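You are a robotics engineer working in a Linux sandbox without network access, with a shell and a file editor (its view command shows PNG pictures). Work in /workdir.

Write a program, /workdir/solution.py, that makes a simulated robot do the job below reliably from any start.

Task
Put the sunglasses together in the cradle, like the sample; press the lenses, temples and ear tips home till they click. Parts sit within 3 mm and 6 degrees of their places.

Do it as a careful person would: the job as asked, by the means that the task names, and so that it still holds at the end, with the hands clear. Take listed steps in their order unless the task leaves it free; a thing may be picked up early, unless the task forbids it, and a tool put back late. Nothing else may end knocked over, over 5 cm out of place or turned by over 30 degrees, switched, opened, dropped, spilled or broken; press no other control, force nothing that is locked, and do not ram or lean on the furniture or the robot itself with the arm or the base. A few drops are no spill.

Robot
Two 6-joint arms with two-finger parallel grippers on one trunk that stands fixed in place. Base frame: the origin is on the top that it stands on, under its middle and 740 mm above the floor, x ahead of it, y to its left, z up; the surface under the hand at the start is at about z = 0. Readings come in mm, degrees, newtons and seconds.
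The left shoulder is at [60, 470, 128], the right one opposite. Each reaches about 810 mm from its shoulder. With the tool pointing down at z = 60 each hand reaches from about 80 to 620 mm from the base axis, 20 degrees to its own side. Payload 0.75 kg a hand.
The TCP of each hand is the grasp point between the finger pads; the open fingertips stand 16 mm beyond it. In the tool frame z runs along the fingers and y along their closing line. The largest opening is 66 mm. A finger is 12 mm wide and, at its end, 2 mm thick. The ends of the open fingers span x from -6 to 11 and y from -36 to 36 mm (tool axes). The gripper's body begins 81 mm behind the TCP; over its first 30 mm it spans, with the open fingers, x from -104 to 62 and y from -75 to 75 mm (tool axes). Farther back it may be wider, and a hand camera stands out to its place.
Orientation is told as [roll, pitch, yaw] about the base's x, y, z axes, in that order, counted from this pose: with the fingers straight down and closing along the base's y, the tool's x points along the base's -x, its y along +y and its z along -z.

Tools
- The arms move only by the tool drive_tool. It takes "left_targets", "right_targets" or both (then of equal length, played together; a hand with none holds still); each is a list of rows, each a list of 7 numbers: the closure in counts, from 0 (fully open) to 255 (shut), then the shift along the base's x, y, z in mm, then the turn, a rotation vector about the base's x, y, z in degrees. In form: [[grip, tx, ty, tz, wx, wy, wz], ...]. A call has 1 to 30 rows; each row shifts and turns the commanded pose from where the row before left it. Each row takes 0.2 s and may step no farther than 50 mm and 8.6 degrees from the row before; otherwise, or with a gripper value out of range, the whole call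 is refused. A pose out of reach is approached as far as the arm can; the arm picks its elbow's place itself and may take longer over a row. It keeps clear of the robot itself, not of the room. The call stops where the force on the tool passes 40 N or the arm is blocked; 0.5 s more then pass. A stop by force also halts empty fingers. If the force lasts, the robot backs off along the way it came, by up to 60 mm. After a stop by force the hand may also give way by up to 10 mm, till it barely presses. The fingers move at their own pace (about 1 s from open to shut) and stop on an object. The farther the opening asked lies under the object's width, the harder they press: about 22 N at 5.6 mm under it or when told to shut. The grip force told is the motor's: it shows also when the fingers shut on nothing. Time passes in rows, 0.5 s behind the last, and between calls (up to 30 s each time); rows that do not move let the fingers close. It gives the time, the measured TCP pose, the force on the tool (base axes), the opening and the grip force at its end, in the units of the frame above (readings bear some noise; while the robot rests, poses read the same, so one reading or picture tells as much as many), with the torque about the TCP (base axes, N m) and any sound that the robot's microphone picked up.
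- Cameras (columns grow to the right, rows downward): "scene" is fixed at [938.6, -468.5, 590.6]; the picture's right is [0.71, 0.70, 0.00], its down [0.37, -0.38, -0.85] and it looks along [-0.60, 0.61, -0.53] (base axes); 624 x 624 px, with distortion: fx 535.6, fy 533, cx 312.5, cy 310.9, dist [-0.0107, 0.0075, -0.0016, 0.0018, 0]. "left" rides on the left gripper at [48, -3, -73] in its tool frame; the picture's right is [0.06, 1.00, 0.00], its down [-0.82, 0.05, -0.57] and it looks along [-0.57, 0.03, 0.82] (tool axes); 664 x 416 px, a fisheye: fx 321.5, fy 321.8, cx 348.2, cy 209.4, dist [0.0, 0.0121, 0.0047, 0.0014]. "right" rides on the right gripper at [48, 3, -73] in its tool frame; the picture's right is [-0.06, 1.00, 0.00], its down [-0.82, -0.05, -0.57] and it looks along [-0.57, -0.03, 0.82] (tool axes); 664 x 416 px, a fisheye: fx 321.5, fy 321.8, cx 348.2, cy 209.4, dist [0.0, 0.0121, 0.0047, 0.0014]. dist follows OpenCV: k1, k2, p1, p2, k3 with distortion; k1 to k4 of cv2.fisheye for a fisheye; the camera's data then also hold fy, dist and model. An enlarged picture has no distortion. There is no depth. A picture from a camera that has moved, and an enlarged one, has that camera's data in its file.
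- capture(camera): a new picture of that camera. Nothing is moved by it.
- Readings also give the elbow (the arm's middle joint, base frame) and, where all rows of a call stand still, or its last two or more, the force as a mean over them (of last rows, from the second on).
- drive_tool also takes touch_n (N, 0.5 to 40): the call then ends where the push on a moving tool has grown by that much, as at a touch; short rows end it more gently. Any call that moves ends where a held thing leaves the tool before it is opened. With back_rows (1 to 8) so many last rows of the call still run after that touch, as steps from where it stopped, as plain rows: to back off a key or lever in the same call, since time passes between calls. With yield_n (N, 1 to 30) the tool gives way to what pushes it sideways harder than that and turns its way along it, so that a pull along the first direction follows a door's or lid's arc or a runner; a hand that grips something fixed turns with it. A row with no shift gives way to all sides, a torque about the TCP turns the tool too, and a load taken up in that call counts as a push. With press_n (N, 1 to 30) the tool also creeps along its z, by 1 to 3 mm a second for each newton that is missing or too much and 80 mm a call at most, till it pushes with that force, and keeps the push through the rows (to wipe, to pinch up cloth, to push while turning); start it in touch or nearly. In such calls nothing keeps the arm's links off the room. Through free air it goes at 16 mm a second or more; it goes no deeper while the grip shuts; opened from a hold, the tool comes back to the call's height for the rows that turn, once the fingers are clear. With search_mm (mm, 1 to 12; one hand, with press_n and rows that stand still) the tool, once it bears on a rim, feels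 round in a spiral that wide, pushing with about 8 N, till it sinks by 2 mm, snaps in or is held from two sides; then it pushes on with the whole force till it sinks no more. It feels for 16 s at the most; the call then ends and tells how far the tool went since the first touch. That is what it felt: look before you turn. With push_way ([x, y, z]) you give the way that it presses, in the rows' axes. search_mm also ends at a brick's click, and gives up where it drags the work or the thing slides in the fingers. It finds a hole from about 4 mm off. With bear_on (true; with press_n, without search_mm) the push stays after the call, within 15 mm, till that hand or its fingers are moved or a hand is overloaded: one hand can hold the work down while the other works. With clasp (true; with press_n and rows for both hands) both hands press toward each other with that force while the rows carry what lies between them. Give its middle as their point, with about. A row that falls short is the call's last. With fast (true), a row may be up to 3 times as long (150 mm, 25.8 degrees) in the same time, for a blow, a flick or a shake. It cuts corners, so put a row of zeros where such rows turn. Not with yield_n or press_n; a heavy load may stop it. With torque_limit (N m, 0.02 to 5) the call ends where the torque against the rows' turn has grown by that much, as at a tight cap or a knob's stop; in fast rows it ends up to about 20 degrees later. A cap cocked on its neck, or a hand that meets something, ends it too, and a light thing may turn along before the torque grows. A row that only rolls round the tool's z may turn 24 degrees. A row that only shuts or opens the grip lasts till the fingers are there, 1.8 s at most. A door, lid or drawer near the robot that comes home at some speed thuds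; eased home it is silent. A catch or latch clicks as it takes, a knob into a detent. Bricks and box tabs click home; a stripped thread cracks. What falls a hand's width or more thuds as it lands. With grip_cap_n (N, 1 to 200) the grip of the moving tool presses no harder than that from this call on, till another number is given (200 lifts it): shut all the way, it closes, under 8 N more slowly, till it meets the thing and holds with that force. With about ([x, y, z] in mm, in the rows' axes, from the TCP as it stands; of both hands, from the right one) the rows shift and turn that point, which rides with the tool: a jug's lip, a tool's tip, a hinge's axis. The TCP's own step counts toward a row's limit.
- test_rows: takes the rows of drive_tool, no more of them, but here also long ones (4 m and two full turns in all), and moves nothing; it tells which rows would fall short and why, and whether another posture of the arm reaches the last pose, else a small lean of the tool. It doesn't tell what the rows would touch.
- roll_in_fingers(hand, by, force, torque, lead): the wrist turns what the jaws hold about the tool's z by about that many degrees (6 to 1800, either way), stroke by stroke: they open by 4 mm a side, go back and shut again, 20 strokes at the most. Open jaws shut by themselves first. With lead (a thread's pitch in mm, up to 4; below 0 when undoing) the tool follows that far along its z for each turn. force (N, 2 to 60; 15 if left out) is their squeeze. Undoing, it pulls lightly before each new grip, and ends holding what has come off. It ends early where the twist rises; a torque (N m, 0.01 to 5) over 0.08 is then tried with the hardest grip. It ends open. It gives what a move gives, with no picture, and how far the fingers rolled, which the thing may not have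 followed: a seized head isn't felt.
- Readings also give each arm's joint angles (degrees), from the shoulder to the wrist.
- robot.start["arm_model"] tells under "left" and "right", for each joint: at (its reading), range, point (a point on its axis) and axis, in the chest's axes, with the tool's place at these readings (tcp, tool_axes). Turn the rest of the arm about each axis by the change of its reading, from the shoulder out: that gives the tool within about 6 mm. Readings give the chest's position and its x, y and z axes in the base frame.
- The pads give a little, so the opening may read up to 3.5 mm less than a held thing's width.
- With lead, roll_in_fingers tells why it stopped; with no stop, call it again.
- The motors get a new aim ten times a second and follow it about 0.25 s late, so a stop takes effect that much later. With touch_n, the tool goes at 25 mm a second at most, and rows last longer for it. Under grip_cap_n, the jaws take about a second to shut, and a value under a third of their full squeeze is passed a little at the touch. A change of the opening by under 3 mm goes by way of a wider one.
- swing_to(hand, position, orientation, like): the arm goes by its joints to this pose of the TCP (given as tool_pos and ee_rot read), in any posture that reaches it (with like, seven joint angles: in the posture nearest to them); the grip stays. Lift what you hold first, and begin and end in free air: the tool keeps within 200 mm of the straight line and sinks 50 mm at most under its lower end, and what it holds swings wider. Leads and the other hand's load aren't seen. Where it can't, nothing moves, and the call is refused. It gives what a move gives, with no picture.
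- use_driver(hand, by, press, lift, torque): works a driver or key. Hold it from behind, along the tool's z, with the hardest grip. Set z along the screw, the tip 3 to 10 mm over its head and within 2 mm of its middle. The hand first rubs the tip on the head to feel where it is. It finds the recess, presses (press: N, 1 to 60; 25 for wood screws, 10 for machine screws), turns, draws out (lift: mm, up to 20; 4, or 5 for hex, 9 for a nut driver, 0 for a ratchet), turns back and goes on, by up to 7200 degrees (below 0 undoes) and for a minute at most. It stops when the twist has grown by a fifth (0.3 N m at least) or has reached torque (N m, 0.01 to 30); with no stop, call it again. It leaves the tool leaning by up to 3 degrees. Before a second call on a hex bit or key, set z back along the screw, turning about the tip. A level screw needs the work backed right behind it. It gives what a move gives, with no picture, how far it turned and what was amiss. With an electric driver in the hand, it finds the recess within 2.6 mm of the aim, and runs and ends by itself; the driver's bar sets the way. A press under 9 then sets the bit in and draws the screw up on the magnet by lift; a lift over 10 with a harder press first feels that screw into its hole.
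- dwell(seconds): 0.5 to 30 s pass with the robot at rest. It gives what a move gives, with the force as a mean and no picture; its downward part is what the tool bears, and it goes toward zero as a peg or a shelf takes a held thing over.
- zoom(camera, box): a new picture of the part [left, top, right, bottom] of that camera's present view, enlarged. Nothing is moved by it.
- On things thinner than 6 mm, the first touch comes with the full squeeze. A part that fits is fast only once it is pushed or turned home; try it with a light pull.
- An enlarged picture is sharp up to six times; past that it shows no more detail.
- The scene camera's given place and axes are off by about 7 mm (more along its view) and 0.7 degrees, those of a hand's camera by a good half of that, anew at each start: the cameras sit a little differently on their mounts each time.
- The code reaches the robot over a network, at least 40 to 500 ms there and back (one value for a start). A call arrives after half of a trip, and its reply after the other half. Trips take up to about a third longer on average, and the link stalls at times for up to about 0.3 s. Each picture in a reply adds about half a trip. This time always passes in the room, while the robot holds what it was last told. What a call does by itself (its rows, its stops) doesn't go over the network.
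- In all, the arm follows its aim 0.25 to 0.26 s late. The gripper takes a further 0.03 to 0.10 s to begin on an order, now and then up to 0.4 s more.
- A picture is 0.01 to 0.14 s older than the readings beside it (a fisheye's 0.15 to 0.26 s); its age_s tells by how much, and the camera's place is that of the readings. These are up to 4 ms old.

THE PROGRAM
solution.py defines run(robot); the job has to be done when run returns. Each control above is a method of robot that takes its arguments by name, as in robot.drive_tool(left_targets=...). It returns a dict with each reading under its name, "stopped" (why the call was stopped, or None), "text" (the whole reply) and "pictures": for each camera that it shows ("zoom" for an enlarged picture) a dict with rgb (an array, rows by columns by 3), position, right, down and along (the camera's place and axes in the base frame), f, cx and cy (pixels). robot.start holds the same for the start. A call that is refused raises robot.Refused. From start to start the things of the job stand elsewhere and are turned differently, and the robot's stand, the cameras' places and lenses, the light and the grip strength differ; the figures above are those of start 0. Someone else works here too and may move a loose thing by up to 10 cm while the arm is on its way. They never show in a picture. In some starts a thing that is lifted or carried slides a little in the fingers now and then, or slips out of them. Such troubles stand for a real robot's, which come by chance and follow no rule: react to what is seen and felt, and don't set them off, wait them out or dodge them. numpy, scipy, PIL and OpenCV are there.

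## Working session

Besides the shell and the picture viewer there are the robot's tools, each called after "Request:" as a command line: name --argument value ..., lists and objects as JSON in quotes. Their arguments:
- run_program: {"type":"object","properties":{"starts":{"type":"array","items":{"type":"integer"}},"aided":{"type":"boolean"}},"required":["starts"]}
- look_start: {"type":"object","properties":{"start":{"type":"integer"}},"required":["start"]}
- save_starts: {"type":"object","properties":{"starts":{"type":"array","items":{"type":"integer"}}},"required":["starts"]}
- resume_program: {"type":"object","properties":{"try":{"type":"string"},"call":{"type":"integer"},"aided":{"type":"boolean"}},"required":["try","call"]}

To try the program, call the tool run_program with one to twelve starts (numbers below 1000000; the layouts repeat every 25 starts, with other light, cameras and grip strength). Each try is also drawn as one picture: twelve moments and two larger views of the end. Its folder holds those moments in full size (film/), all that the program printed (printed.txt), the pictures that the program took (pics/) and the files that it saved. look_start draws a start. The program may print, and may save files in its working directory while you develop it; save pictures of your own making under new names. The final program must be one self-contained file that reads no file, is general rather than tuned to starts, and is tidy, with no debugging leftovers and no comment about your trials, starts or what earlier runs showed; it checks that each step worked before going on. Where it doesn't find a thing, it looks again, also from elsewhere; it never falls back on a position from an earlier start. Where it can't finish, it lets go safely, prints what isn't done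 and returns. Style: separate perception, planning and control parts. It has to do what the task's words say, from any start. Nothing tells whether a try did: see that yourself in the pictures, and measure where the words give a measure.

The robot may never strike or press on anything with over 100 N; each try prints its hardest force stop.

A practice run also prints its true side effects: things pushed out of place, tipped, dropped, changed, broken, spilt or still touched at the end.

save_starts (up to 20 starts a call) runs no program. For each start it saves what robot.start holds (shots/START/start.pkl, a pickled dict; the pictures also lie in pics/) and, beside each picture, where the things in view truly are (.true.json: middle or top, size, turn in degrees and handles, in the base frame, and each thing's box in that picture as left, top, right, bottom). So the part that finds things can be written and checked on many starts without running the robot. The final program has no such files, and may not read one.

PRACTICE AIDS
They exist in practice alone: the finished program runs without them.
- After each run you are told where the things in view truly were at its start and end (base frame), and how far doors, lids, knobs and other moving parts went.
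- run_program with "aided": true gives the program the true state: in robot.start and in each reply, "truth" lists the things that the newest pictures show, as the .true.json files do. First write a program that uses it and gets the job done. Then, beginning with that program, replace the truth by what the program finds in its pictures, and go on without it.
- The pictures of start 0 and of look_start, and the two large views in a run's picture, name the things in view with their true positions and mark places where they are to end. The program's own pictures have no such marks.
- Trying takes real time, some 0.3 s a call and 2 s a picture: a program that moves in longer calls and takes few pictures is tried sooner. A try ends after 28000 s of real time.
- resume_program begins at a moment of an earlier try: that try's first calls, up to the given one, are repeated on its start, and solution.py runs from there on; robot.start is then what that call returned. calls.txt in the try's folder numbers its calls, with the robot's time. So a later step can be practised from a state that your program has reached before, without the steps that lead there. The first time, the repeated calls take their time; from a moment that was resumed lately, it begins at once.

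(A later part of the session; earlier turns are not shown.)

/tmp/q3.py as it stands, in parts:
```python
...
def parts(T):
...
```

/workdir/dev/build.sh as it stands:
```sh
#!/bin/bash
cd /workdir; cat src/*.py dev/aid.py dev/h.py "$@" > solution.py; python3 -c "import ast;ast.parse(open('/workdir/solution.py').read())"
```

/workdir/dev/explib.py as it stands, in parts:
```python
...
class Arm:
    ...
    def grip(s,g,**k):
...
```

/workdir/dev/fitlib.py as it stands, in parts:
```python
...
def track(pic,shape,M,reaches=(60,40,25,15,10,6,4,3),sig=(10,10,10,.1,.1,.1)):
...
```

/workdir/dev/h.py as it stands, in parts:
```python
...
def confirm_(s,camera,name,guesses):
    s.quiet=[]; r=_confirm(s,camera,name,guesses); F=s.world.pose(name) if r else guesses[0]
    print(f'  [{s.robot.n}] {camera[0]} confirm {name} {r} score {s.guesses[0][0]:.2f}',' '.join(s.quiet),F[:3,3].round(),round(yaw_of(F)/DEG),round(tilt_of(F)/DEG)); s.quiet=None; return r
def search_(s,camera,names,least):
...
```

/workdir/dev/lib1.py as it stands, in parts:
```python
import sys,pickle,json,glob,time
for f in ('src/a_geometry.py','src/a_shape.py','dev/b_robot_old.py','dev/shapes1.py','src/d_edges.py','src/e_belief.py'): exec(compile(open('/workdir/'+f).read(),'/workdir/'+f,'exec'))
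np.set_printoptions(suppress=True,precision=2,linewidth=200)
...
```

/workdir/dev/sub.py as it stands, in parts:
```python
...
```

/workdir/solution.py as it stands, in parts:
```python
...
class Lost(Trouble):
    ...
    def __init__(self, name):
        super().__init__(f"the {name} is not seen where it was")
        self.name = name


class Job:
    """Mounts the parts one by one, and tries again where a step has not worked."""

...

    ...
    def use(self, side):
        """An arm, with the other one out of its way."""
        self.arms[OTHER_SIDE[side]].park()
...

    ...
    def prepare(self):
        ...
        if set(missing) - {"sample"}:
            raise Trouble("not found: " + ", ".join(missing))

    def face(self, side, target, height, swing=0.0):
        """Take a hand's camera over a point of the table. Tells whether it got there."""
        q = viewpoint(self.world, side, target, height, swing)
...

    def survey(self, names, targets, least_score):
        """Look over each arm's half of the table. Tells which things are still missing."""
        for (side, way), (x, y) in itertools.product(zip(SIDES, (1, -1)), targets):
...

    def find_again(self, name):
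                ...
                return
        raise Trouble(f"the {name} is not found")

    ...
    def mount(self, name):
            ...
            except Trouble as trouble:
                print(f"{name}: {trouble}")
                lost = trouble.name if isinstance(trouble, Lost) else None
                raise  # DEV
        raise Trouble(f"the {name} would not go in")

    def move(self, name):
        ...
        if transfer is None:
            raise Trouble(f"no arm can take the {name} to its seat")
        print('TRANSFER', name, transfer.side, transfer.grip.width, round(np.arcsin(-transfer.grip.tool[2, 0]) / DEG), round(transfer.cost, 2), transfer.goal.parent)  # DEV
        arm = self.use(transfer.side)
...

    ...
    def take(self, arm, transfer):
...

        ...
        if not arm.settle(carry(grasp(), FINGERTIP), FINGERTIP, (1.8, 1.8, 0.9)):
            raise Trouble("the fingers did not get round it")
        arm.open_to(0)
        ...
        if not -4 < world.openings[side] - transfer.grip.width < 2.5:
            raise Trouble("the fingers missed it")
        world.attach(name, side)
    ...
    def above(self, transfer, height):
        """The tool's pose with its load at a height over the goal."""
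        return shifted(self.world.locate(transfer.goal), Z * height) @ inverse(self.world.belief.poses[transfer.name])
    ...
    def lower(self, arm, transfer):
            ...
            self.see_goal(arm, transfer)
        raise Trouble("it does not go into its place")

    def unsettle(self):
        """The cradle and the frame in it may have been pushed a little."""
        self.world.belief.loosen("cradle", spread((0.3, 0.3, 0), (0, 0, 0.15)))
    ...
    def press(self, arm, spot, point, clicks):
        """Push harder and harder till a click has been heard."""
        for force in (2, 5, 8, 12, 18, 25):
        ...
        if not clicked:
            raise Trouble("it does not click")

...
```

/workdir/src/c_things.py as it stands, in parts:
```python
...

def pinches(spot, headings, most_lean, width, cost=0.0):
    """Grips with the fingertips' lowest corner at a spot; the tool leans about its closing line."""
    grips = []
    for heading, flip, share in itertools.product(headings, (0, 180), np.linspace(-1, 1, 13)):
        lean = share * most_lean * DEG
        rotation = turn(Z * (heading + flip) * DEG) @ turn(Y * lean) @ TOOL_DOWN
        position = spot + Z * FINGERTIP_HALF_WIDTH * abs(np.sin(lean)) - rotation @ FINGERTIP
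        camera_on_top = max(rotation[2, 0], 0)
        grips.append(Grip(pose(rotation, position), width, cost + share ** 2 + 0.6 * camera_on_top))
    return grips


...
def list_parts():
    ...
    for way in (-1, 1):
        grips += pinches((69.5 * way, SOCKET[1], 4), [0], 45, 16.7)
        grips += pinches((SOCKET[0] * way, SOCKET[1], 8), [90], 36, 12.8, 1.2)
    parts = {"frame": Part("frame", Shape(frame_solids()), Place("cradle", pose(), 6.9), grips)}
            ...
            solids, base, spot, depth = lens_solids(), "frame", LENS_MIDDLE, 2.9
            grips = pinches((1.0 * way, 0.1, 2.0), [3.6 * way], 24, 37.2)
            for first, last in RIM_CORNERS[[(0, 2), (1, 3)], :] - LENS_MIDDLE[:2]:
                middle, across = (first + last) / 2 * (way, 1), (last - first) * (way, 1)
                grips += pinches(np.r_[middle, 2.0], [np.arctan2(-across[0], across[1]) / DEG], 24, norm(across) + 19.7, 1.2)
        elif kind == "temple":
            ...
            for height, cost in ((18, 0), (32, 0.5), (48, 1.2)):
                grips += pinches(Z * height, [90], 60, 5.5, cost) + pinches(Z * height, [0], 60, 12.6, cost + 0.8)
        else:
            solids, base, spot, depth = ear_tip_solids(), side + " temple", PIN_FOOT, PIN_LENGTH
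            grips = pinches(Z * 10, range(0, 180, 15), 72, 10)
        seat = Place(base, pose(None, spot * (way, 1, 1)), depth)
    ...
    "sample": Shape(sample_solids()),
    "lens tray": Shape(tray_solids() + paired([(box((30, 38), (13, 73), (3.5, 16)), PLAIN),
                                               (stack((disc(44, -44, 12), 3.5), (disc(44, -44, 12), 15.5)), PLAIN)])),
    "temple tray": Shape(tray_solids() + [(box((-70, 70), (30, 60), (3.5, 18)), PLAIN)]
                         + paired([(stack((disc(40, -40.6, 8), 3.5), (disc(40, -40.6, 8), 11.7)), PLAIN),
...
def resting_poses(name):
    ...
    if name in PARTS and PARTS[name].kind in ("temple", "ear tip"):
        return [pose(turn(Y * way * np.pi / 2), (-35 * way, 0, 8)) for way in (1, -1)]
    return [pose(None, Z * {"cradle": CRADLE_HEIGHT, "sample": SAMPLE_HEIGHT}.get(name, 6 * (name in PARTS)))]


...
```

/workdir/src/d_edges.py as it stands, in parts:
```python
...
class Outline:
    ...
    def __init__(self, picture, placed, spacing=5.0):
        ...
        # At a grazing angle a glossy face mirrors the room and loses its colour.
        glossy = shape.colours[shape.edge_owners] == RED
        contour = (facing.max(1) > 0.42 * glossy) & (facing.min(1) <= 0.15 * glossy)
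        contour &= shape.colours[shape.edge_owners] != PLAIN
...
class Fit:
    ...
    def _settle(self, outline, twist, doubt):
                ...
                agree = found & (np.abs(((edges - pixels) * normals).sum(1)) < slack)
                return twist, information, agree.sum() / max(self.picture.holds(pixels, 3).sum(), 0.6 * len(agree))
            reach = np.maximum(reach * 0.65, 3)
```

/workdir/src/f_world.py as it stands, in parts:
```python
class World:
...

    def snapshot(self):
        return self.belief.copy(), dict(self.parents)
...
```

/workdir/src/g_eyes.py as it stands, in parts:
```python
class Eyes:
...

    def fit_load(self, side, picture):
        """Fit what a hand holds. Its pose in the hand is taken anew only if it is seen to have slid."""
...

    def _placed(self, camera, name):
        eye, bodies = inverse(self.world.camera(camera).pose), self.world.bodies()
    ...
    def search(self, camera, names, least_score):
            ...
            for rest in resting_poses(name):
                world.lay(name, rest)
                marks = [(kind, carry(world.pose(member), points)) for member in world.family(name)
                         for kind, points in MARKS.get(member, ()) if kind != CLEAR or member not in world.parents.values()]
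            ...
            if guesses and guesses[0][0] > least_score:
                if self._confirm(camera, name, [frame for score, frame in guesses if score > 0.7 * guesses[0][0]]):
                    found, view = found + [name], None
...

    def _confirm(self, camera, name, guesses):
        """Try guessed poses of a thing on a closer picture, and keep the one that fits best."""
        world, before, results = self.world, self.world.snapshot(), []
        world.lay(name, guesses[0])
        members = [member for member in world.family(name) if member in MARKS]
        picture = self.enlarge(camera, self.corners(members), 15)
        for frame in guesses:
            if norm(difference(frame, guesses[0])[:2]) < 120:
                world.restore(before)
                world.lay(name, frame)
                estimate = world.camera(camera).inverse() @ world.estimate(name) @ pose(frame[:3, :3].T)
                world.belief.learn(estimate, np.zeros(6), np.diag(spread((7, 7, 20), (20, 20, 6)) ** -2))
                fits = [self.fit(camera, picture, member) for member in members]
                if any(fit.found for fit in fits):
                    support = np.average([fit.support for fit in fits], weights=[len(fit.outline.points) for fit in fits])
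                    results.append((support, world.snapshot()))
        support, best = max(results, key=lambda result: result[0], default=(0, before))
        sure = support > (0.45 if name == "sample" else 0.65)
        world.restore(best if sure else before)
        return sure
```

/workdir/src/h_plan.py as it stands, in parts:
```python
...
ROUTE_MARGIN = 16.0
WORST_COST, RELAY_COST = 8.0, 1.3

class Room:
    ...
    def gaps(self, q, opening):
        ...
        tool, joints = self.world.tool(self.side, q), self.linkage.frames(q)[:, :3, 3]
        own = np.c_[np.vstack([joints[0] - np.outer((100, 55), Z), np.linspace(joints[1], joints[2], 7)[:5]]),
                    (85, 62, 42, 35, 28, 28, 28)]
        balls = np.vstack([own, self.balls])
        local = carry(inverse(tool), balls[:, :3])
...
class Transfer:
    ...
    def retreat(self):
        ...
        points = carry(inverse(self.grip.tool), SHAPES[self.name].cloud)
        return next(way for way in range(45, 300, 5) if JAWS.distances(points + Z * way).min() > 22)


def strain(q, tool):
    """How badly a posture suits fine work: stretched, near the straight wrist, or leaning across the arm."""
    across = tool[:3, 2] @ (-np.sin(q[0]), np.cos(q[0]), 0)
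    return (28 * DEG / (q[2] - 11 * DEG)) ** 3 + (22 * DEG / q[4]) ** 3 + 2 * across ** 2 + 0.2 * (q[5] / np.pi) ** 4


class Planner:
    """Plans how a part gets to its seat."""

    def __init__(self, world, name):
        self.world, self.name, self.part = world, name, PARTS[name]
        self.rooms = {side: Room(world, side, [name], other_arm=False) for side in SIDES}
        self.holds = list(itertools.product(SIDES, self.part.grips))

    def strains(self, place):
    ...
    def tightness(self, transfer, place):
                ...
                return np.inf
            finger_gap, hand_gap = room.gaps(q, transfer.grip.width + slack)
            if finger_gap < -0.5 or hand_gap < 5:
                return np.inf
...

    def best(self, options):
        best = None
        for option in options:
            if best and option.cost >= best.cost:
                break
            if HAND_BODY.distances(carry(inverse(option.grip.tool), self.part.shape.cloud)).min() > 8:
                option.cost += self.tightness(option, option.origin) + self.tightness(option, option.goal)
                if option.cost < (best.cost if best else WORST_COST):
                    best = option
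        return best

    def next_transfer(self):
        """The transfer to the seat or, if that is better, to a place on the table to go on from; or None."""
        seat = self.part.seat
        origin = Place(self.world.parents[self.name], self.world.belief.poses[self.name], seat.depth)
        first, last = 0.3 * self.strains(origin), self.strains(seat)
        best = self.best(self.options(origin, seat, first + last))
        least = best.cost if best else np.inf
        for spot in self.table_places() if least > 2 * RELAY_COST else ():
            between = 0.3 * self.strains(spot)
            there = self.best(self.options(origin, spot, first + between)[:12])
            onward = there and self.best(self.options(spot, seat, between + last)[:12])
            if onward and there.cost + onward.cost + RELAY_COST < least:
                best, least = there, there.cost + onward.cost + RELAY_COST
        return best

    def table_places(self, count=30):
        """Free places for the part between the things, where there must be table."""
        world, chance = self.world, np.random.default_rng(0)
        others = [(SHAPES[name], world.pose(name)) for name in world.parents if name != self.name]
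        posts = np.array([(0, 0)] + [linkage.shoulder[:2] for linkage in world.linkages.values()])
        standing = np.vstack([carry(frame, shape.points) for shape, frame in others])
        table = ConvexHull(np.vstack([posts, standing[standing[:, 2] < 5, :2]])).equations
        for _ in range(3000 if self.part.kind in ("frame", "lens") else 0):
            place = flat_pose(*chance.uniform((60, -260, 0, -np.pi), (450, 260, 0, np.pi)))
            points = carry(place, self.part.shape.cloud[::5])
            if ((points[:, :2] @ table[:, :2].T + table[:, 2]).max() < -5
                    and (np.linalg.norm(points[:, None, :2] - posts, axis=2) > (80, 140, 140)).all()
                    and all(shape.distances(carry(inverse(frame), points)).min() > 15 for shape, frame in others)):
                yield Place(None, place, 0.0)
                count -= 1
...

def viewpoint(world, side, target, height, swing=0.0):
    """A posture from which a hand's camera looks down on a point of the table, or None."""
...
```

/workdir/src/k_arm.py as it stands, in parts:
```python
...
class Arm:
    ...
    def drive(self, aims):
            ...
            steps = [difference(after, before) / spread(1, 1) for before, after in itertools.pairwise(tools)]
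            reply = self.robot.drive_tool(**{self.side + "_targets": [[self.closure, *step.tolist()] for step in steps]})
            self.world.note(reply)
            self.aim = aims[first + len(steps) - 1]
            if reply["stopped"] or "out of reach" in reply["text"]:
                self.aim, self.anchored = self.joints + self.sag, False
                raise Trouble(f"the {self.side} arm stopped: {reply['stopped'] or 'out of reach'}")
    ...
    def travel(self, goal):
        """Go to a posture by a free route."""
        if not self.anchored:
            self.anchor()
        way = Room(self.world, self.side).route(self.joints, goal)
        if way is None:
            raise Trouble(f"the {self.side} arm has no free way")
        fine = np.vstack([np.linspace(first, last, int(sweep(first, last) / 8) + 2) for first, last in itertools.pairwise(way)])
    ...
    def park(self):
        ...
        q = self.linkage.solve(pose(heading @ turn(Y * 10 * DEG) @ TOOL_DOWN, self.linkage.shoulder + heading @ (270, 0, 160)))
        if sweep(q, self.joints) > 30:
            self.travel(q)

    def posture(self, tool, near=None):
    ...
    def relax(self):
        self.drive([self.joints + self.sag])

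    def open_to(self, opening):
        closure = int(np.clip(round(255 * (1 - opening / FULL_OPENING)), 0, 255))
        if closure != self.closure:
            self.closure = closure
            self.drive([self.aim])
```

View /tmp/m.jpg

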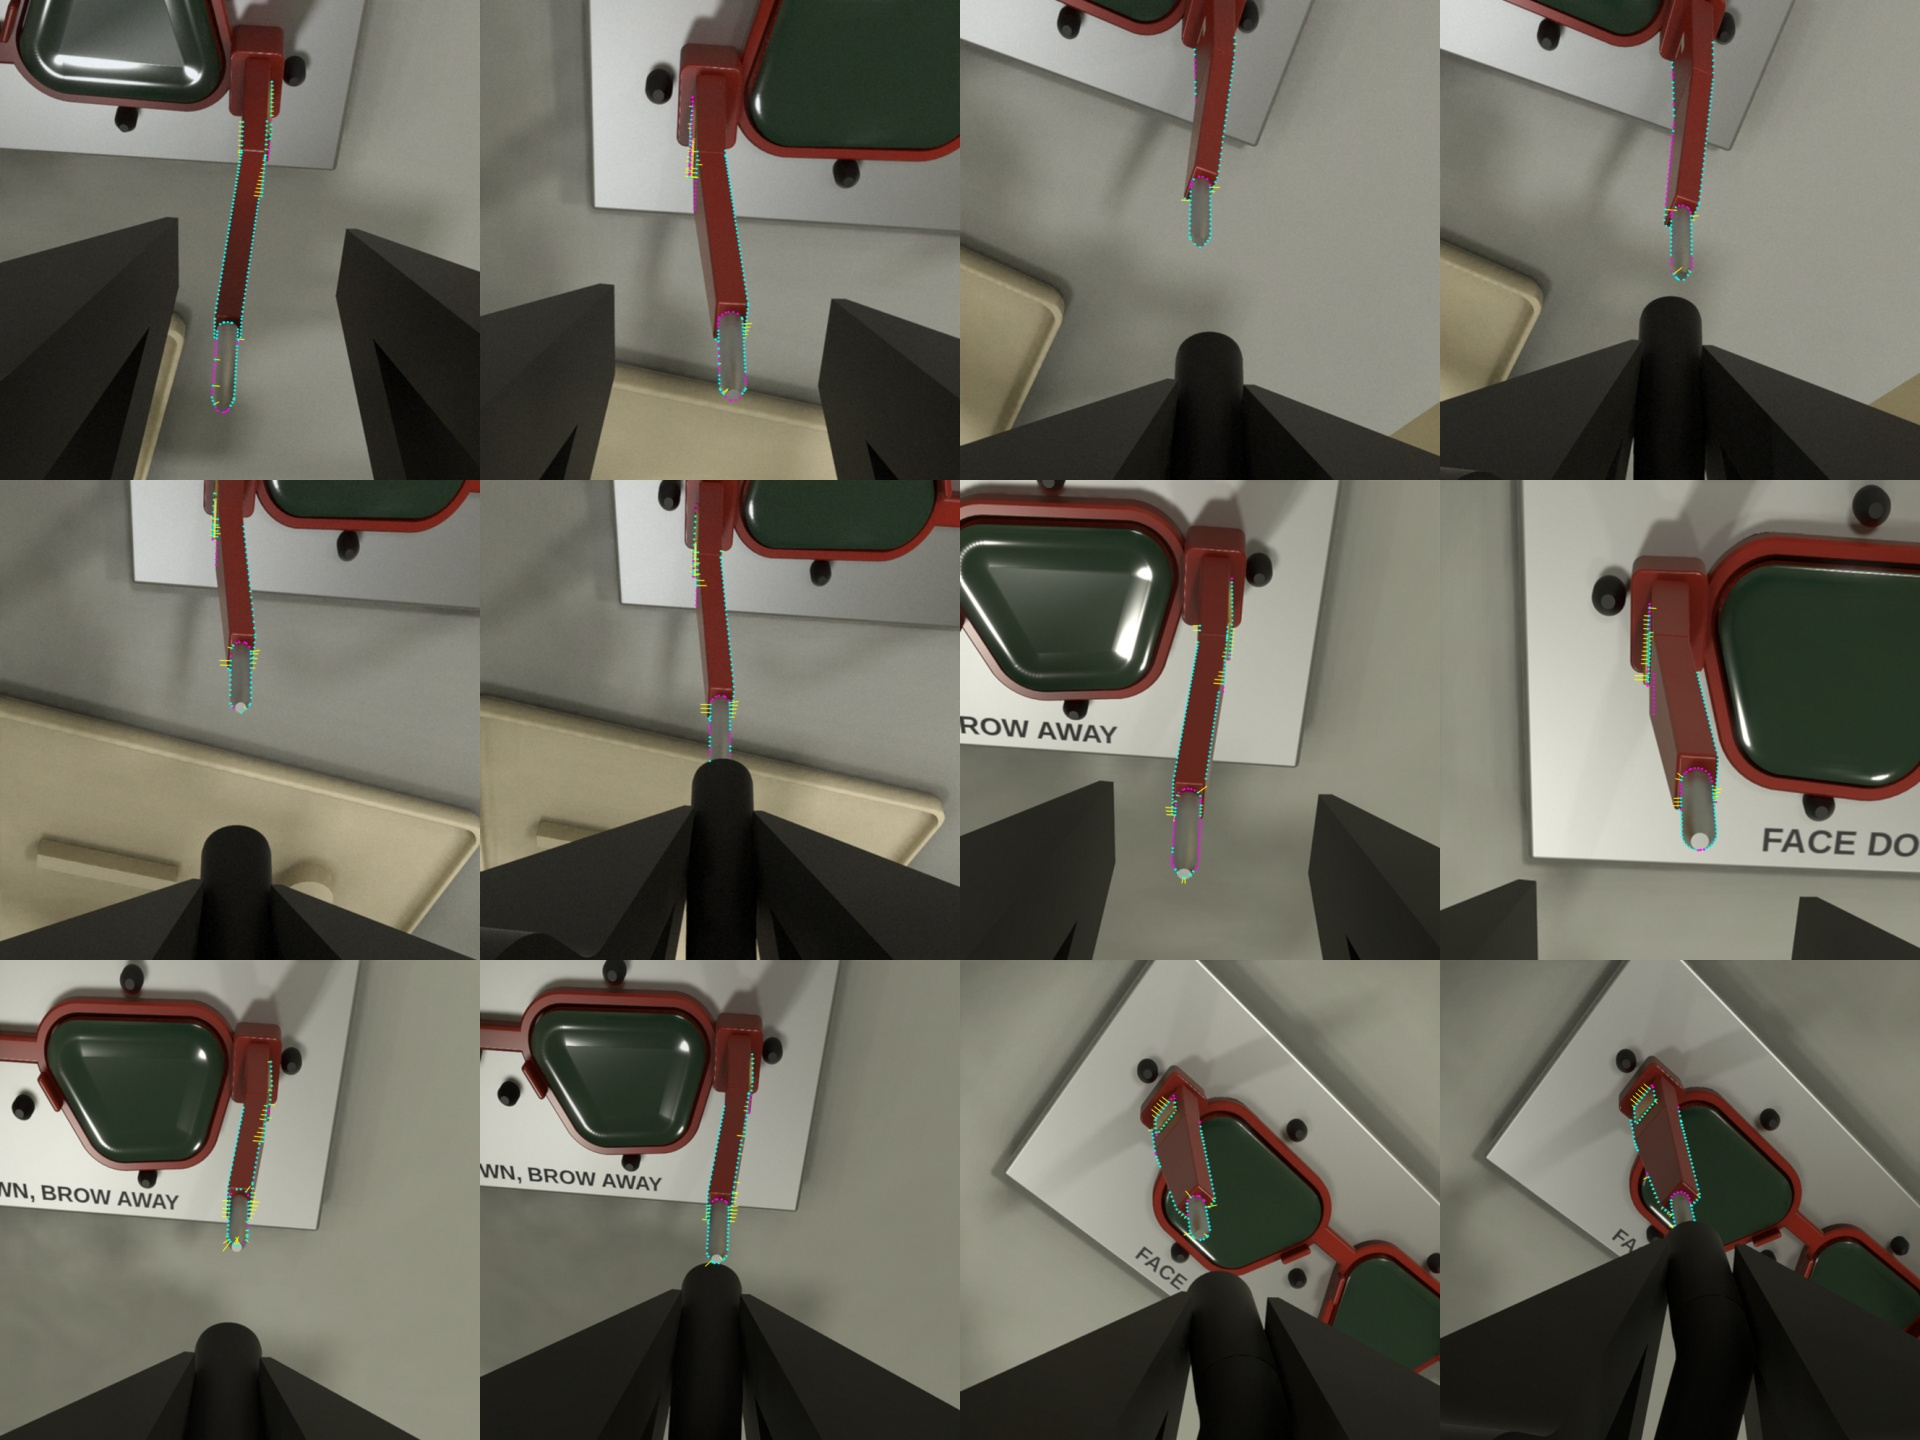

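```bash
cd /workdir; cp -r src /tmp/src_018; python3 - <<'E'
exec(open('/workdir/dev/sub.py').read())
# edges
sub('src/d_edges.py','''        glossy = shape.colours[shape.edge_owners] == RED
''','''        glossy = np.isin(shape.colours[shape.edge_owners], (RED, GOLD))
''')
sub('src/d_edges.py','''                return twist, information, agree.sum() / max(self.picture.holds(pixels, 3).sum(), 0.6 * len(agree))
''','''                expected = self.picture.holds(pixels, 3) & (found | (outline.colours != STEEL))
                return twist, information, agree.sum() / max(expected.sum(), 0.6 * len(agree))
''')
# grips
sub('src/c_things.py','''def pinches(spot, headings, most_lean, width, cost=0.0):
    """Grips with the fingertips' lowest corner at a spot; the tool leans about its closing line."""
    grips = []
    for heading, flip, share in itertools.product(headings, (0, 180), np.linspace(-1, 1, 13)):
        lean = share * most_lean * DEG
        rotation = turn(Z * (heading + flip) * DEG) @ turn(Y * lean) @ TOOL_DOWN
        position = spot + Z * FINGERTIP_HALF_WIDTH * abs(np.sin(lean)) - rotation @ FINGERTIP
        camera_on_top = max(rotation[2, 0], 0)
        grips.append(Grip(pose(rotation, position), width, cost + share ** 2 + 0.6 * camera_on_top))
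    return grips
''','''def pinches(spot, headings, lean_step, width, cost=0.0, steps=6, short=0.0):
    """Grips with the fingertips' lowest corner at a spot, or short of it; the tool leans about its closing line."""
    grips = []
    for heading, flip, step in itertools.product(headings, (0, 180), range(-steps, steps + 1)):
        lean = step * lean_step * DEG
        rotation = turn(Z * (heading + flip) * DEG) @ turn(Y * lean) @ TOOL_DOWN
        position = spot + Z * FINGERTIP_HALF_WIDTH * abs(np.sin(lean)) - rotation @ (FINGERTIP + Z * short)
        camera_on_top = max(rotation[2, 0], 0)
        grips.append(Grip(pose(rotation, position), width, cost + (step / 6) ** 2 + 0.6 * camera_on_top))
    return grips
''')
sub('src/c_things.py','[0], 45, 16.7)','[0], 7.5, 16.7)')
sub('src/c_things.py','[90], 36, 12.8','[90], 6, 12.8')
sub('src/c_things.py','[3.6 * way], 24,','[3.6 * way], 4,')
sub('src/c_things.py','/ DEG], 24,','/ DEG], 4,')
sub('src/c_things.py','''                grips += pinches(Z * height, [90], 60, 5.5, cost) + pinches(Z * height, [0], 60, 12.6, cost + 0.8)
''','''                grips += pinches(Z * height, [90], 10, 5.5, cost)
                grips += pinches(Z * height, [0], 10, 14 - height / 15, cost + 0.8, steps=9, short=1.0)
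''')
sub('src/c_things.py','pinches(Z * 10, range(0, 180, 15), 72, 10)','pinches(Z * 10, range(15, 180, 15), 12, 10) + pinches(Z * 10, [0], 12, 10, steps=8, short=-2.0)')
sub('src/c_things.py','''        return [pose(turn(Y * way * np.pi / 2), (-35 * way, 0, 8)) for way in (1, -1)]
    return [pose(None, Z * {"cradle": CRADLE_HEIGHT, "sample": SAMPLE_HEIGHT}.get(name, 6 * (name in PARTS)))]
''','''        height = SHAPES[name].points[:, 0].max() if PARTS[name].kind == "ear tip" else 3.8
        return [pose(turn(Y * way * np.pi / 2), (-35 * way, 0, height)) for way in (1, -1)]
    return [pose(None, Z * {"cradle": CRADLE_HEIGHT, "sample": SAMPLE_HEIGHT}.get(name, 0))]
''')
sub('src/c_things.py','''}}



REDDISH''','''}}
REDDISH''')
# eyes
sub('src/g_eyes.py','''                world.lay(name, rest)
''','''                rest = shifted(rest, 5 * Z * (name in PARTS))
                world.lay(name, rest)
''')
sub('src/g_eyes.py','''[frame for score, frame in guesses if score > 0.7 * guesses[0][0]]''','''[guess for guess in guesses if guess[0] > 0.7 * guesses[0][0]]''')
s=open('src/g_eyes.py').read(); i=s.index('    def _confirm(')
s=s[:i]+'''    def _confirm(self, camera, name, guesses):
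        """Try scored poses of a thing on a closer picture, and keep the one that fits best."""
        world, before, results = self.world, self.world.snapshot(), []
        world.lay(name, guesses[0][1])
        members = [member for member in world.family(name) if member in MARKS]
        picture = self.enlarge(camera, self.corners(members), 15)
        for score, frame in guesses:
            if norm(difference(frame, guesses[0][1])[:2]) < 120:
                world.restore(before)
                world.lay(name, frame)
                estimate = world.camera(camera).inverse() @ world.estimate(name) @ pose(frame[:3, :3].T)
                world.belief.learn(estimate, np.zeros(6), np.diag(spread((7, 7, 20), (20, 20, 6)) ** -2))
                fits = [self.fit(camera, picture, member) for member in members]
                support = np.average([fit.support for fit in fits], weights=[len(fit.outline.points) + 1 for fit in fits])
                results.append((support, score, world.snapshot()))
        support, _, best = max(results, key=lambda result: result[0] + result[1] / 2)
        sure = support > 0.65 or name == "sample"
        world.restore(best if sure else before)
        return sure


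'''
open('src/g_eyes.py','w').write(s)
sub('dev/h.py','if r else guesses[0]\n','if r else guesses[0][1]\n')
sub('src/f_world.py','''    def snapshot(self):''','''    def root(self, name):
        """The thing at the bottom of what a thing is on."""
        return self.root(self.parents[name]) if self.parents[name] in self.parents else name

    def snapshot(self):''')
# plan
sub('src/h_plan.py','''        own = np.c_[np.vstack([joints[0] - np.outer((100, 55), Z), np.linspace(joints[1], joints[2], 7)[:5]]),
                    (85, 62, 42, 35, 28, 28, 28)]
''','''        own = np.c_[np.vstack([joints[0] - np.outer((128, 83, 33), Z), np.linspace(joints[1], joints[2], 7)[:5]]),
                    (98, 84, 66, 56, 48, 42, 36, 30)]
''')
sub('src/h_plan.py','''        return next(way for way in range(45, 300, 5) if JAWS.distances(points + Z * way).min() > 22)
''','''        return next(way for way in range(45, 300, 5) if JAWS.distances(points + Z * way).min() > 22)

    def spares_part(self):
        """Whether the hand meets the part at the fingertips alone."""
        points, width = carry(inverse(self.grip.tool), SHAPES[self.name].cloud), round(self.grip.width)
        passing = np.vstack([points + Z * way for way in range(15, self.retreat, 10)])
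        return (HAND_BODY.distances(points).min() > 8 and fingers(width + 2).distances(points).min() > -0.3
                and fingers(min(width + 15, 66)).distances(passing).min() > 3.5)

    def resembles(self, other):
        offsets = difference(self.grip.tool, other.grip.tool) / spread(20, 20)
        return self.side == other.side and self.goal is other.goal and norm(offsets) < 1
''')
sub('src/h_plan.py','''    def __init__(self, world, name):
        self.world, self.name, self.part = world, name, PARTS[name]
        self.rooms = {side: Room(world, side, [name], other_arm=False) for side in SIDES}
        self.holds = list(itertools.product(SIDES, self.part.grips))
''','''    def __init__(self, world, name, failed=()):
        self.world, self.name, self.part, self.failed = world, name, PARTS[name], failed
        self.rooms = {side: Room(world, side, [name], other_arm=False) for side in SIDES}
        self.origin = origin = Place(world.parents[name], world.belief.poses[name], self.part.seat.depth)
        self.held = origin.parent in SIDES
        if self.held:
            self.holds = [(origin.parent, Grip(inverse(origin.pose), world.openings[origin.parent] + 1, 0))]
        else:
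            self.holds = list(itertools.product(SIDES, self.part.grips))
''')
sub('src/h_plan.py','''            finger_gap, hand_gap = room.gaps(q, transfer.grip.width + slack)
''','''            finger_gap, hand_gap = np.array(room.gaps(q, transfer.grip.width + slack)) + 2 * self.held
''')
s=open('src/h_plan.py').read(); i=s.index('    def best(self'); j=s.index('def viewpoint(')
s=s[:i]+'''    def best(self, options):
        best = None
        for option in options:
            if best and option.cost >= best.cost:
                break
            if self.held or option.spares_part():
                option.cost += FAILURE_COST * sum(map(option.resembles, self.failed))
                option.cost += self.tightness(option, option.goal) + (0 if self.held else self.tightness(option, option.origin))
                if option.cost < (best.cost if best else WORST_COST):
                    best = option
        return best

    def next_transfer(self):
        """The transfer to the seat or, if that is better, to a place on the table to go on from; or None."""
        seat, last = self.part.seat, self.strains(self.part.seat)
        if self.held:
            return self.best(self.options(self.origin, seat, last)) or self.put_down()
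        first = 0.3 * self.strains(self.origin)
        best = self.best(self.options(self.origin, seat, first + last))
        least = best.cost if best else np.inf
        for spot in self.table_places() if least > 2 * RELAY_COST else ():
            between = 0.3 * self.strains(spot)
            there = self.best(self.options(self.origin, spot, first + between)[:12])
            onward = there and self.best(self.options(spot, seat, between + last)[:12])
            if onward and there.cost + onward.cost + RELAY_COST < least:
                best, least = there, there.cost + onward.cost + RELAY_COST
        return best

    def put_down(self):
        """The transfer of a held part to some free place, or None."""
        options = [option for spot in self.table_places(150) for option in self.options(self.origin, spot, self.strains(spot))]
        return self.best(sorted(options, key=lambda option: option.cost))

    def table_places(self, count=30):
        """Free places for the part between the things, where there must be table."""
        world, chance, rests = self.world, np.random.default_rng(len(self.failed)), resting_poses(self.name)
        others = [(SHAPES[name], world.pose(name)) for name in world.parents if name != self.name]
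        posts = np.array([(0, 0)] + [linkage.shoulder[:2] for linkage in world.linkages.values()])
        standing = np.vstack([carry(frame, shape.points) for shape, frame in others])
        table = ConvexHull(np.vstack([posts, standing[standing[:, 2] < 5, :2]])).equations
        for number in range(3000):
            place = flat_pose(*chance.uniform((60, -260, 0, -np.pi), (450, 260, 0, np.pi))) @ rests[number % len(rests)]
            points = carry(place, self.part.shape.cloud[::5])
            if ((points[:, :2] @ table[:, :2].T + table[:, 2]).max() < -5
                    and (np.linalg.norm(points[:, None, :2] - posts, axis=2) > (80, 140, 140)).all()
                    and all(shape.distances(carry(inverse(frame), points)).min() > 15 for shape, frame in others)):
                yield Place(None, place, 0.0)
                count -= 1
                if count == 0:
                    return


'''+s[j:]
s=s.replace('WORST_COST, RELAY_COST = 8.0, 1.3','WORST_COST, RELAY_COST, FAILURE_COST = 8.0, 1.3, 2.5')
open('src/h_plan.py','w').write(s)
# arm
sub('src/k_arm.py','''            reply = self.robot.drive_tool(**{self.side + "_targets": [[self.closure, *step.tolist()] for step in steps]})
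''','''            try:
                reply = self.robot.drive_tool(**{self.side + "_targets": [[self.closure, *step.tolist()] for step in steps]})
            except self.robot.Refused as refusal:
                raise Trouble(f"the {self.side} arm refused: {refusal}") from refusal
''')
sub('src/k_arm.py','''        self.drive([self.joints + self.sag])

    def open_to(self, opening):
        closure = int(np.clip(round(255 * (1 - opening / FULL_OPENING)), 0, 255))
        if closure != self.closure:
            self.closure = closure
            self.drive([self.aim])
''','''        self.drive(np.linspace(self.aim, self.joints + self.sag, 3)[1:])

    def open_to(self, opening, relaxing=False):
        before, self.closure = self.closure, int(np.clip(round(255 * (1 - opening / FULL_OPENING)), 0, 255))
        if relaxing:
            self.relax()
        elif self.closure != before:
            self.drive([self.aim])
''')
sub('src/k_arm.py','''        if sweep(q, self.joints) > 30:
            self.travel(q)
''','''        self.travel(q)
''')
sub('src/k_arm.py','''        if not self.anchored:
            self.anchor()
''','''        if not self.anchored:
            self.anchor()
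        if sweep(goal, self.joints) < 25:
            return
''')
E
cat > src/m_job.py <<'E'
# ======================================================================================
# Control: the job.
# ======================================================================================

class Changed(Trouble):
    """Things are no longer as the plan took them to be."""


class GiveUp(Exception):
    """The job cannot be finished."""


class Job:
    """Mounts the parts one by one, and tries again where a step has not worked."""

    TRIES = 12
    SURVEY = [(280, 330), (400, 90), (270, 190), (160, 130), (150, 280), (0, 240)]
    SECOND_SURVEY = [(380, 400), (400, 200), (300, 40), (180, 30), (80, 180), (-40, 330), (-60, 160)]
    FEELING = [(0, 0), (0, 0), (0, 1.3), (0, -1.3), (0.9, 0), (-0.9, 0), (0, 2.6), (0, -2.6)]

    def __init__(self, robot):
        self.world = World(robot.start)
        self.eyes = Eyes(robot, self.world)
        self.arms = {side: Arm(robot, self.world, side) for side in SIDES}
        self.mounted, self.lost = [], []

    def run(self):
        try:
            self.prepare()
            for kind in ("frame", "lens", "temple", "ear tip"):
                names = [name for name, part in PARTS.items() if part.kind == kind and name not in self.mounted]
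                for name in sorted(names, key=self.remoteness, reverse=True):
                    self.mount(name)
        except (Trouble, GiveUp) as trouble:
            print(f"Stopped: {trouble}. Not mounted:", ", ".join(name for name in PARTS if name not in self.mounted))
        for arm in self.arms.values():
            with contextlib.suppress(Trouble):
                self.empty_hand(arm)
                arm.park()

    def use(self, side):
        """An arm, with the other one out of its way."""
        self.arms[OTHER_SIDE[side]].park()
        return self.arms[side]

    def nearer_side(self, name):
        return SIDES[int(self.world.pose(name)[1, 3] < 0)]

    def remoteness(self, name):
        """Of two seats, the one farther from the arm is filled first, so that the hand need not reach over the other."""
        return norm(self.world.locate(PARTS[name].seat)[:3, 3] - self.world.linkages[self.nearer_side(name)].shoulder)

    # Finding things.

    def prepare(self):
        """Find the things, and learn by them how the arms' readings err."""
        self.eyes.search("scene", ["sample"], 0.6)
        for arm in self.arms.values():
            arm.aim[1] -= 4 * DEG
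            arm.anchor()
        for arm in self.arms.values():
            arm.park()
            for opening in (20, 50):
                arm.open_to(opening)
                self.eyes.look_at_fingers(arm.side)
            arm.open_to(FULL_OPENING)
        missing = [name for name in ("sample", "frame", "lens tray", "temple tray", "cradle") if name not in self.world.parents]
        missing = self.survey(missing, self.SURVEY, 0.7)
        if set(missing) - {"sample"}:
            missing = self.survey(missing, self.SECOND_SURVEY + self.SURVEY, 0.5)
        if set(missing) - {"sample"}:
            raise GiveUp("not found: " + ", ".join(missing))
        for side in SIDES:
            self.visit(side, "cradle")
            if not missing and side == self.nearer_side("sample") and self.face(side, self.world.pose("sample")[:2, 3], 340):
                self.eyes.search(side, ["sample"], 0.6)

    def face(self, side, target, height):
        """Take a hand's camera over a point of the table. Tells whether it got there."""
        q = viewpoint(self.world, side, target, height)
        if q is not None:
            with contextlib.suppress(Trouble):
                self.use(side).travel(q)
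                return True
        return False

    def survey(self, names, targets, least_score):
        """Look over each arm's half of the table. Tells which things are still missing."""
        for (side, way), (x, y) in itertools.product(zip(SIDES, (1, -1)), targets):
            if names and self.face(side, (x, y * way), 340):
                found = self.eyes.search(side, names, least_score)
                names = [name for name in names if name not in found]
        return names

    def seek(self, name):
        """Look for a thing, near its last place first, then everywhere."""
        last, side = self.world.pose(name)[:2, 3], self.nearer_side(name)
        near = [last, *disc(*last, 90, 4)]
        far = [np.array((x, y * way)) for x, y in self.SURVEY + self.SECOND_SURVEY for way in (1, -1)]
        sides = sorted((side, OTHER_SIDE[side]), key=lambda side: bool(self.world.load(side)))
        views = [(side, target) for side in sides for target in near]
        views += [(SIDES[int(target[1] < 0)], target) for target in sorted(far, key=lambda target: norm(target - last))]
        for side, target in views:
            if self.face(side, target, 280):
                if not self.world.load(side):
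                    self.arms[side].open_to(FULL_OPENING)
                if self.eyes.search(side, [name], 0.55):
                    return side
        raise GiveUp(f"the {name} is not found")

    def find_again(self, name):
        """Look for what a thing was on, and then for the thing itself."""
        root = self.world.root(name)
        side = self.seek(root)
        if name != root and name not in self.mounted and self.face(side, self.world.pose(name)[:2, 3], 230):
            if not self.eyes.track(side, name):
                self.seek(name)

    def visit(self, side, name):
        """Look at a thing from above if this arm does not know its place well."""
        if self.eyes.unsureness(side, name) > 4 and self.face(side, self.world.pose(name)[:2, 3], 230):
            if not self.eyes.track(side, name):
                self.find_again(name)

    def see(self, side, name, points=None, margin=10.0):
        if not self.eyes.track(side, name, points, margin):
            self.lost.append(name)
            raise Changed(f"the {name} is not seen where it was")

    # Handling parts.

    def mount(self, name):
        failed = []
        for _ in range(self.TRIES):
            while self.lost:
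                self.find_again(self.lost.pop())
            if self.world.parents[name] not in SIDES:
                self.visit(self.nearer_side(name), name)
            transfer = Planner(self.world, name, failed).next_transfer()
            if transfer is None:
                raise GiveUp(f"no arm can take the {name} to its seat")
            print('TRANSFER', name, transfer.side, round(transfer.grip.width, 1), round(np.arcsin(-transfer.grip.tool[2, 0]) / DEG), round(transfer.cost, 2), transfer.goal.parent)  # DEV
            try:
                if self.move(self.use(transfer.side), transfer):
                    self.mounted.append(name)
                    return
            except Trouble as trouble:
                print(f"{name}: {trouble}")
                failed += [] if isinstance(trouble, Changed) else [transfer]
                self.draw_back(self.arms[transfer.side], transfer)
        raise GiveUp(f"the {name} would not go in")

    def move(self, arm, transfer):
        """Carry out a transfer. Tells whether the part is mounted by it."""
        world, name, clicks = self.world, transfer.name, self.world.clicks
        if not world.load(arm.side):
            self.take(arm, transfer)
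        if not any(self.lower(arm, transfer, offset) for offset in self.FEELING):
            raise Trouble("it does not go into its place")
        kind = PARTS[name].kind if transfer.goal is PARTS[name].seat else None
        if kind in ("temple", "ear tip"):
            self.press_held(arm, transfer, clicks)
        else:
            self.release(arm, transfer, spread((1.2, 1.2, 0.3), (0.5, 0.5, 2)) if kind else spread(1.5, 3))
        if kind == "lens":
            self.press_lens(arm, name, clicks)
        arm.glide(backed(arm.tool, transfer.retreat))
        with contextlib.suppress(Changed) if world.clicks > clicks else contextlib.nullcontext():
            self.see(arm.side, "frame" if kind == "lens" else name)
        if kind == "frame" and norm(difference(world.belief.poses[name], transfer.goal.pose) / spread((3, 3, 1.5), (2, 1.2, 5))) > 1:
            raise Trouble("it does not lie flat between the pegs")
        return kind is not None

    def draw_back(self, arm, transfer):
        """Get a hand clear after a trouble, with the part if it still holds it."""
        world, name = self.world, transfer.name
        near = norm(difference(arm.tool, world.pose(name) @ transfer.grip.tool)[:3])
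        if world.load(arm.side) and world.openings[arm.side] < transfer.grip.width - 4:
            world.lay(name, shifted(resting_poses(name)[0], world.pose(name)[:3, 3] * (1, 1, 0)))
            self.lost.append(name)
        with contextlib.suppress(Trouble):
            if not world.load(arm.side):
                arm.open_to(max(world.openings[arm.side], transfer.grip.width + 10), relaxing=True)
                arm.glide(backed(arm.tool, max(transfer.retreat - near, 5)))
        with contextlib.suppress(Trouble):
            arm.glide(shifted(arm.tool, Z * 30), 5)

    def empty_hand(self, arm):
        transfer = self.world.load(arm.side) and Planner(self.world, self.world.load(arm.side)).put_down()
        if transfer:
            self.move(self.use(arm.side), transfer)
        arm.open_to(FULL_OPENING if self.world.load(arm.side) else self.world.openings[arm.side])

    def widest(self, arm, transfer, q):
        """How far there is room to open round a part."""
        room = Room(self.world, arm.side, [transfer.name], other_arm=False)
        gaps = {opening: min(room.gaps(q, opening)[0], 3) for opening in transfer.grip.width + np.array([17, 13, 9, 6])}
        return next(opening for opening, gap in gaps.items() if gap > max(gaps.values()) - 0.7)

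    def take(self, arm, transfer):
        world, name, side = self.world, transfer.name, arm.side

        def grasp():
            return world.pose(name) @ transfer.grip.tool

        self.visit(side, name)
        arm.travel(arm.posture(backed(grasp(), transfer.retreat)))
        arm.open_to(self.widest(arm, transfer, arm.posture(grasp())))
        self.see(side, name, margin=20)
        arm.glide(backed(grasp(), transfer.retreat - 12))
        arm.glide(backed(grasp(), 14))
        self.see(side, name)
        arm.settle(carry(backed(grasp(), 5), FINGERTIP), FINGERTIP, (1.5, 1.5, 2.5))
        if not arm.settle(carry(grasp(), FINGERTIP), FINGERTIP, (1.8, 1.8, 0.9)):
            raise Trouble("the fingers did not get round it")
        arm.open_to(0)
        print('   width', world.openings[side])  # DEV
        if not -4 < world.openings[side] - transfer.grip.width < 2.5:
            raise Trouble("the fingers missed it")
        world.attach(name, side)
        give = spread((0.3, 1, 0.2), (2, 0.7, 2)) if PARTS[name].kind == "temple" else spread((0.7, 1.5, 0.4), (2, 2, 4))
        world.belief.loosen(name, give, transfer.grip.tool @ pose(None, FINGERTIP))
        arm.glide(shifted(arm.tool, Z * (transfer.origin.depth + 25)), 5)
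        if not self.eyes.look(side, name).found:
            self.see_load(arm, transfer)

    def above(self, transfer, height):
        """The tool's pose with its load at a height over the goal."""
        return shifted(self.world.locate(transfer.goal), Z * height) @ inverse(self.world.belief.poses[transfer.name])

    def see_load(self, arm, transfer):
        self.eyes.look_at_load(arm.side)
        if self.world.openings[arm.side] < transfer.grip.width - 4:
            raise Changed("it has slipped out of the fingers")
        if norm(difference(inverse(self.world.belief.poses[transfer.name]), transfer.grip.tool) / spread(5, 7)) > 1:
            raise Changed("it has slid in the fingers")

    def see_goal(self, arm, transfer):
        if transfer.goal is PARTS[transfer.name].seat:
            near = (None, 5) if transfer.name == "frame" else (self.world.locate(transfer.goal)[None, :3, 3], 45)
            self.see(arm.side, transfer.goal.parent, *near)

    def lower(self, arm, transfer, offset):
        """Bring a held part over its place and lower it into it. Where it lands on the rim, lift it again."""
        world, goal = self.world, transfer.goal
        arm.travel(arm.posture(self.above(transfer, goal.depth + 35)))
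        self.see_load(arm, transfer)
        self.see_goal(arm, transfer)
        arm.glide(self.above(transfer, goal.depth + 9))
        self.see_goal(arm, transfer)
        engaged, play = max(0.6 * goal.depth, 2.5), 1.1 if 0 < goal.depth < 4 else 4.0
        nose, spot = world.belief.poses[transfer.name][:3, 3], carry(world.locate(goal), (*offset, 0))
        for _ in range(3):
            arm.settle(spot + Z * (goal.depth + 2.5), nose, (0.6, 0.6, 1.6))
            for deeper in (0, 1.5, 3, 5):
                arm.nudge(spot + Z * (min(engaged, goal.depth - 1) - 1.5 - deeper) - carry(arm.tool, nose), nose, may_touch=True)
                miss = carry(arm.tool, nose) - spot
                print('   lower', offset, miss.round(2))  # DEV
                strayed = norm(miss[:2]) > 1 and deeper == 0 and miss[2] > goal.depth - 2
                if miss[2] < engaged or strayed:
                    break
            if miss[2] < engaged and norm(miss[:2]) < play:
                return True
            for rise in (3, 4, 6):
                if carry(arm.tool, nose)[2] < spot[2] + goal.depth + 1:
                    arm.nudge(Z * (spot[2] + goal.depth + rise - carry(arm.tool, nose)[2]), nose, may_touch=True)
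            if not strayed:
                break
        self.unsettle()
        arm.glide(self.above(transfer, goal.depth + 35))
        return False

    def unsettle(self):
        """The cradle and the frame in it may have been pushed a little."""
        self.world.belief.loosen("cradle", spread((0.3, 0.3, 0), (0, 0, 0.15)))
        if self.world.parents["frame"] == "cradle":
            self.world.belief.loosen("frame", spread((0.6, 0.6, 0.05), (0.1, 0.05, 0.5)))

    def press(self, arm, spot, point, clicks):
        """Push harder and harder till a click has been heard."""
        for force in (2, 5, 8, 12, 16, 20):
            arm.push(spot, point, force)
            print('   press', force, (carry(arm.tool, point) - spot).round(2))  # DEV
            if self.world.clicks > clicks:
                return
        arm.relax()
        raise Trouble("it does not click")

    def press_held(self, arm, transfer, clicks):
        """Press a held part home and let go while pressing. If it pops out again, grip and press it anew."""
        nose = self.world.belief.poses[transfer.name][:3, 3]
        for _ in range(4):
            arm.open_to(0)
            self.press(arm, self.world.locate(transfer.goal)[:3, 3], nose, clicks)
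            self.release(arm, transfer, spread(0.3, 0.7))
            if self.world.clicks > clicks:
                return
            arm.settle(self.world.locate(transfer.goal)[:3, 3], nose, (0.8, 0.8, 3))
            nose = carry(inverse(arm.tool), self.world.locate(transfer.goal)[:3, 3])
        raise Trouble("it pops out again")

    def release(self, arm, transfer, doubt):
        arm.open_to(self.widest(arm, transfer, arm.joints), relaxing=True)
        self.world.put(transfer.name, transfer.goal.parent, transfer.goal.pose, doubt)
        self.unsettle()

    def press_lens(self, arm, name, clicks):
        spot = carry(self.world.pose(name), Z * LENS_THICKNESS)
        corner = FINGERTIP - X * FINGERTIP_HALF_WIDTH * np.tanh(20 * arm.tool[2, 0])
        arm.glide(shifted(arm.tool, Z * 16))
        arm.open_to(0)
        arm.settle(spot + Z * 5, corner, (2, 2, 2))
        self.press(arm, spot, corner, clicks)
        arm.relax()
        arm.glide(shifted(arm.tool, Z * 12))
        arm.open_to(FULL_OPENING - 10)


def run(robot):
    Job(robot).run()
E
python3 - <<'E'
exec(open('/workdir/dev/sub.py').read())
s=open('src/g_eyes.py').read(); i=s.index('    def fit_load('); j=s.index('    def _placed(')
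s=s[:i]+'''    def track(self, camera, name, points=None, margin=10.0):
        """Look at a thing that may have shifted a little. False if it should be in view and is not."""
        world, before = self.world, self.world.snapshot()
        fit, base = self.look(camera, name, points, margin), world.parents[name]
        if fit.found or not fit.in_view:
            return True
        if base in PARTS and PARTS[name].kind != "lens" and self.fit(camera, fit.picture, base).found:
            self.fit(camera, fit.picture, name)
            return True
        world.belief.loosen(world.root(name), spread((3, 3, 0), (0, 0, 2)))
        world.belief.loosen(name, spread(1, (2, 2, 4)))
        if self.fit(camera, fit.picture, name).support > 0.55:
            return True
        world.restore(before)
        return False

    def look_at_load(self, side):
        """Look at what a hand holds. Its pose in the hand is taken anew only if it is seen to have slid."""
        world, name, before = self.world, self.world.load(side), self.world.snapshot()
        picture = self.enlarge(side, self.corners([name]), 12)
        pinch = inverse(world.belief.poses[name]) @ pose(None, FINGERTIP)
        for scale, swing in [(1, 0), (3, 0)] + [(3, way * angle) for angle in range(12, 90, 12) for way in (1, -1)]:
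            world.belief.poses[name] = world.belief.poses[name] @ pinch @ pose(turn(Y * swing * DEG)) @ inverse(pinch)
            world.belief.loosen(name, scale * spread((1, 0.3, 1), (1, 3, 1)), pinch)
            fit = self.fit(side, picture, name)
            found = fit.found and (swing == 0 or fit.support > 0.65)
            if not found or fit.travel() < 0.5:
                world.restore(before)
            if found:
                return

'''+s[j:]
open('src/g_eyes.py','w').write(s)
E
cat /tmp/p1.py
```

```text
exec(open('/workdir/dev/lib2.py').read())
for s in (map(int,sys.argv[1:]) if sys.argv[1:] else range(25)):
    st=pickle.load(open(f'/workdir/shots/{s}/start.pkl','rb')); w=World(st); put_truth(w,pickle.load(open(f'/workdir/shots/{s}/truth.pkl','rb'))); t0=time.time()
    print(f'{s:2d}',end=' |')
    for kind in ('frame','lens','temple','ear tip'):
        todo=[n for n in PARTS if PARTS[n].kind==kind]
        while todo:
            O=[o for o in (Planner(w,n).next_transfer() for n in todo) if o]
            if not O:
                for n in todo: print('  -------------  ',end='|'); w.put(n,PARTS[n].seat.parent,PARTS[n].seat.pose,spread(1,1))
                break
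            o=max(O,key=lambda o:norm(w.locate(PARTS[o.name].seat)[:2,3]-w.linkages[o.side].shoulder[:2])); n=o.name
            for k in range(3):
                print(f'{n[0].upper()}{o.side[0]} w{o.grip.width:2.0f} {np.arcsin(-o.grip.tool[2,0])/DEG:3.0f} {o.cost:3.1f}',end='>' if o.goal.parent is None else '|')
                w.put(n,o.goal.parent,o.goal.pose,spread(1,1))
                if o.goal.parent: break
                o=Planner(w,n).next_transfer()
            todo.remove(n)
    print(f'{time.time()-t0:.1f}')
```

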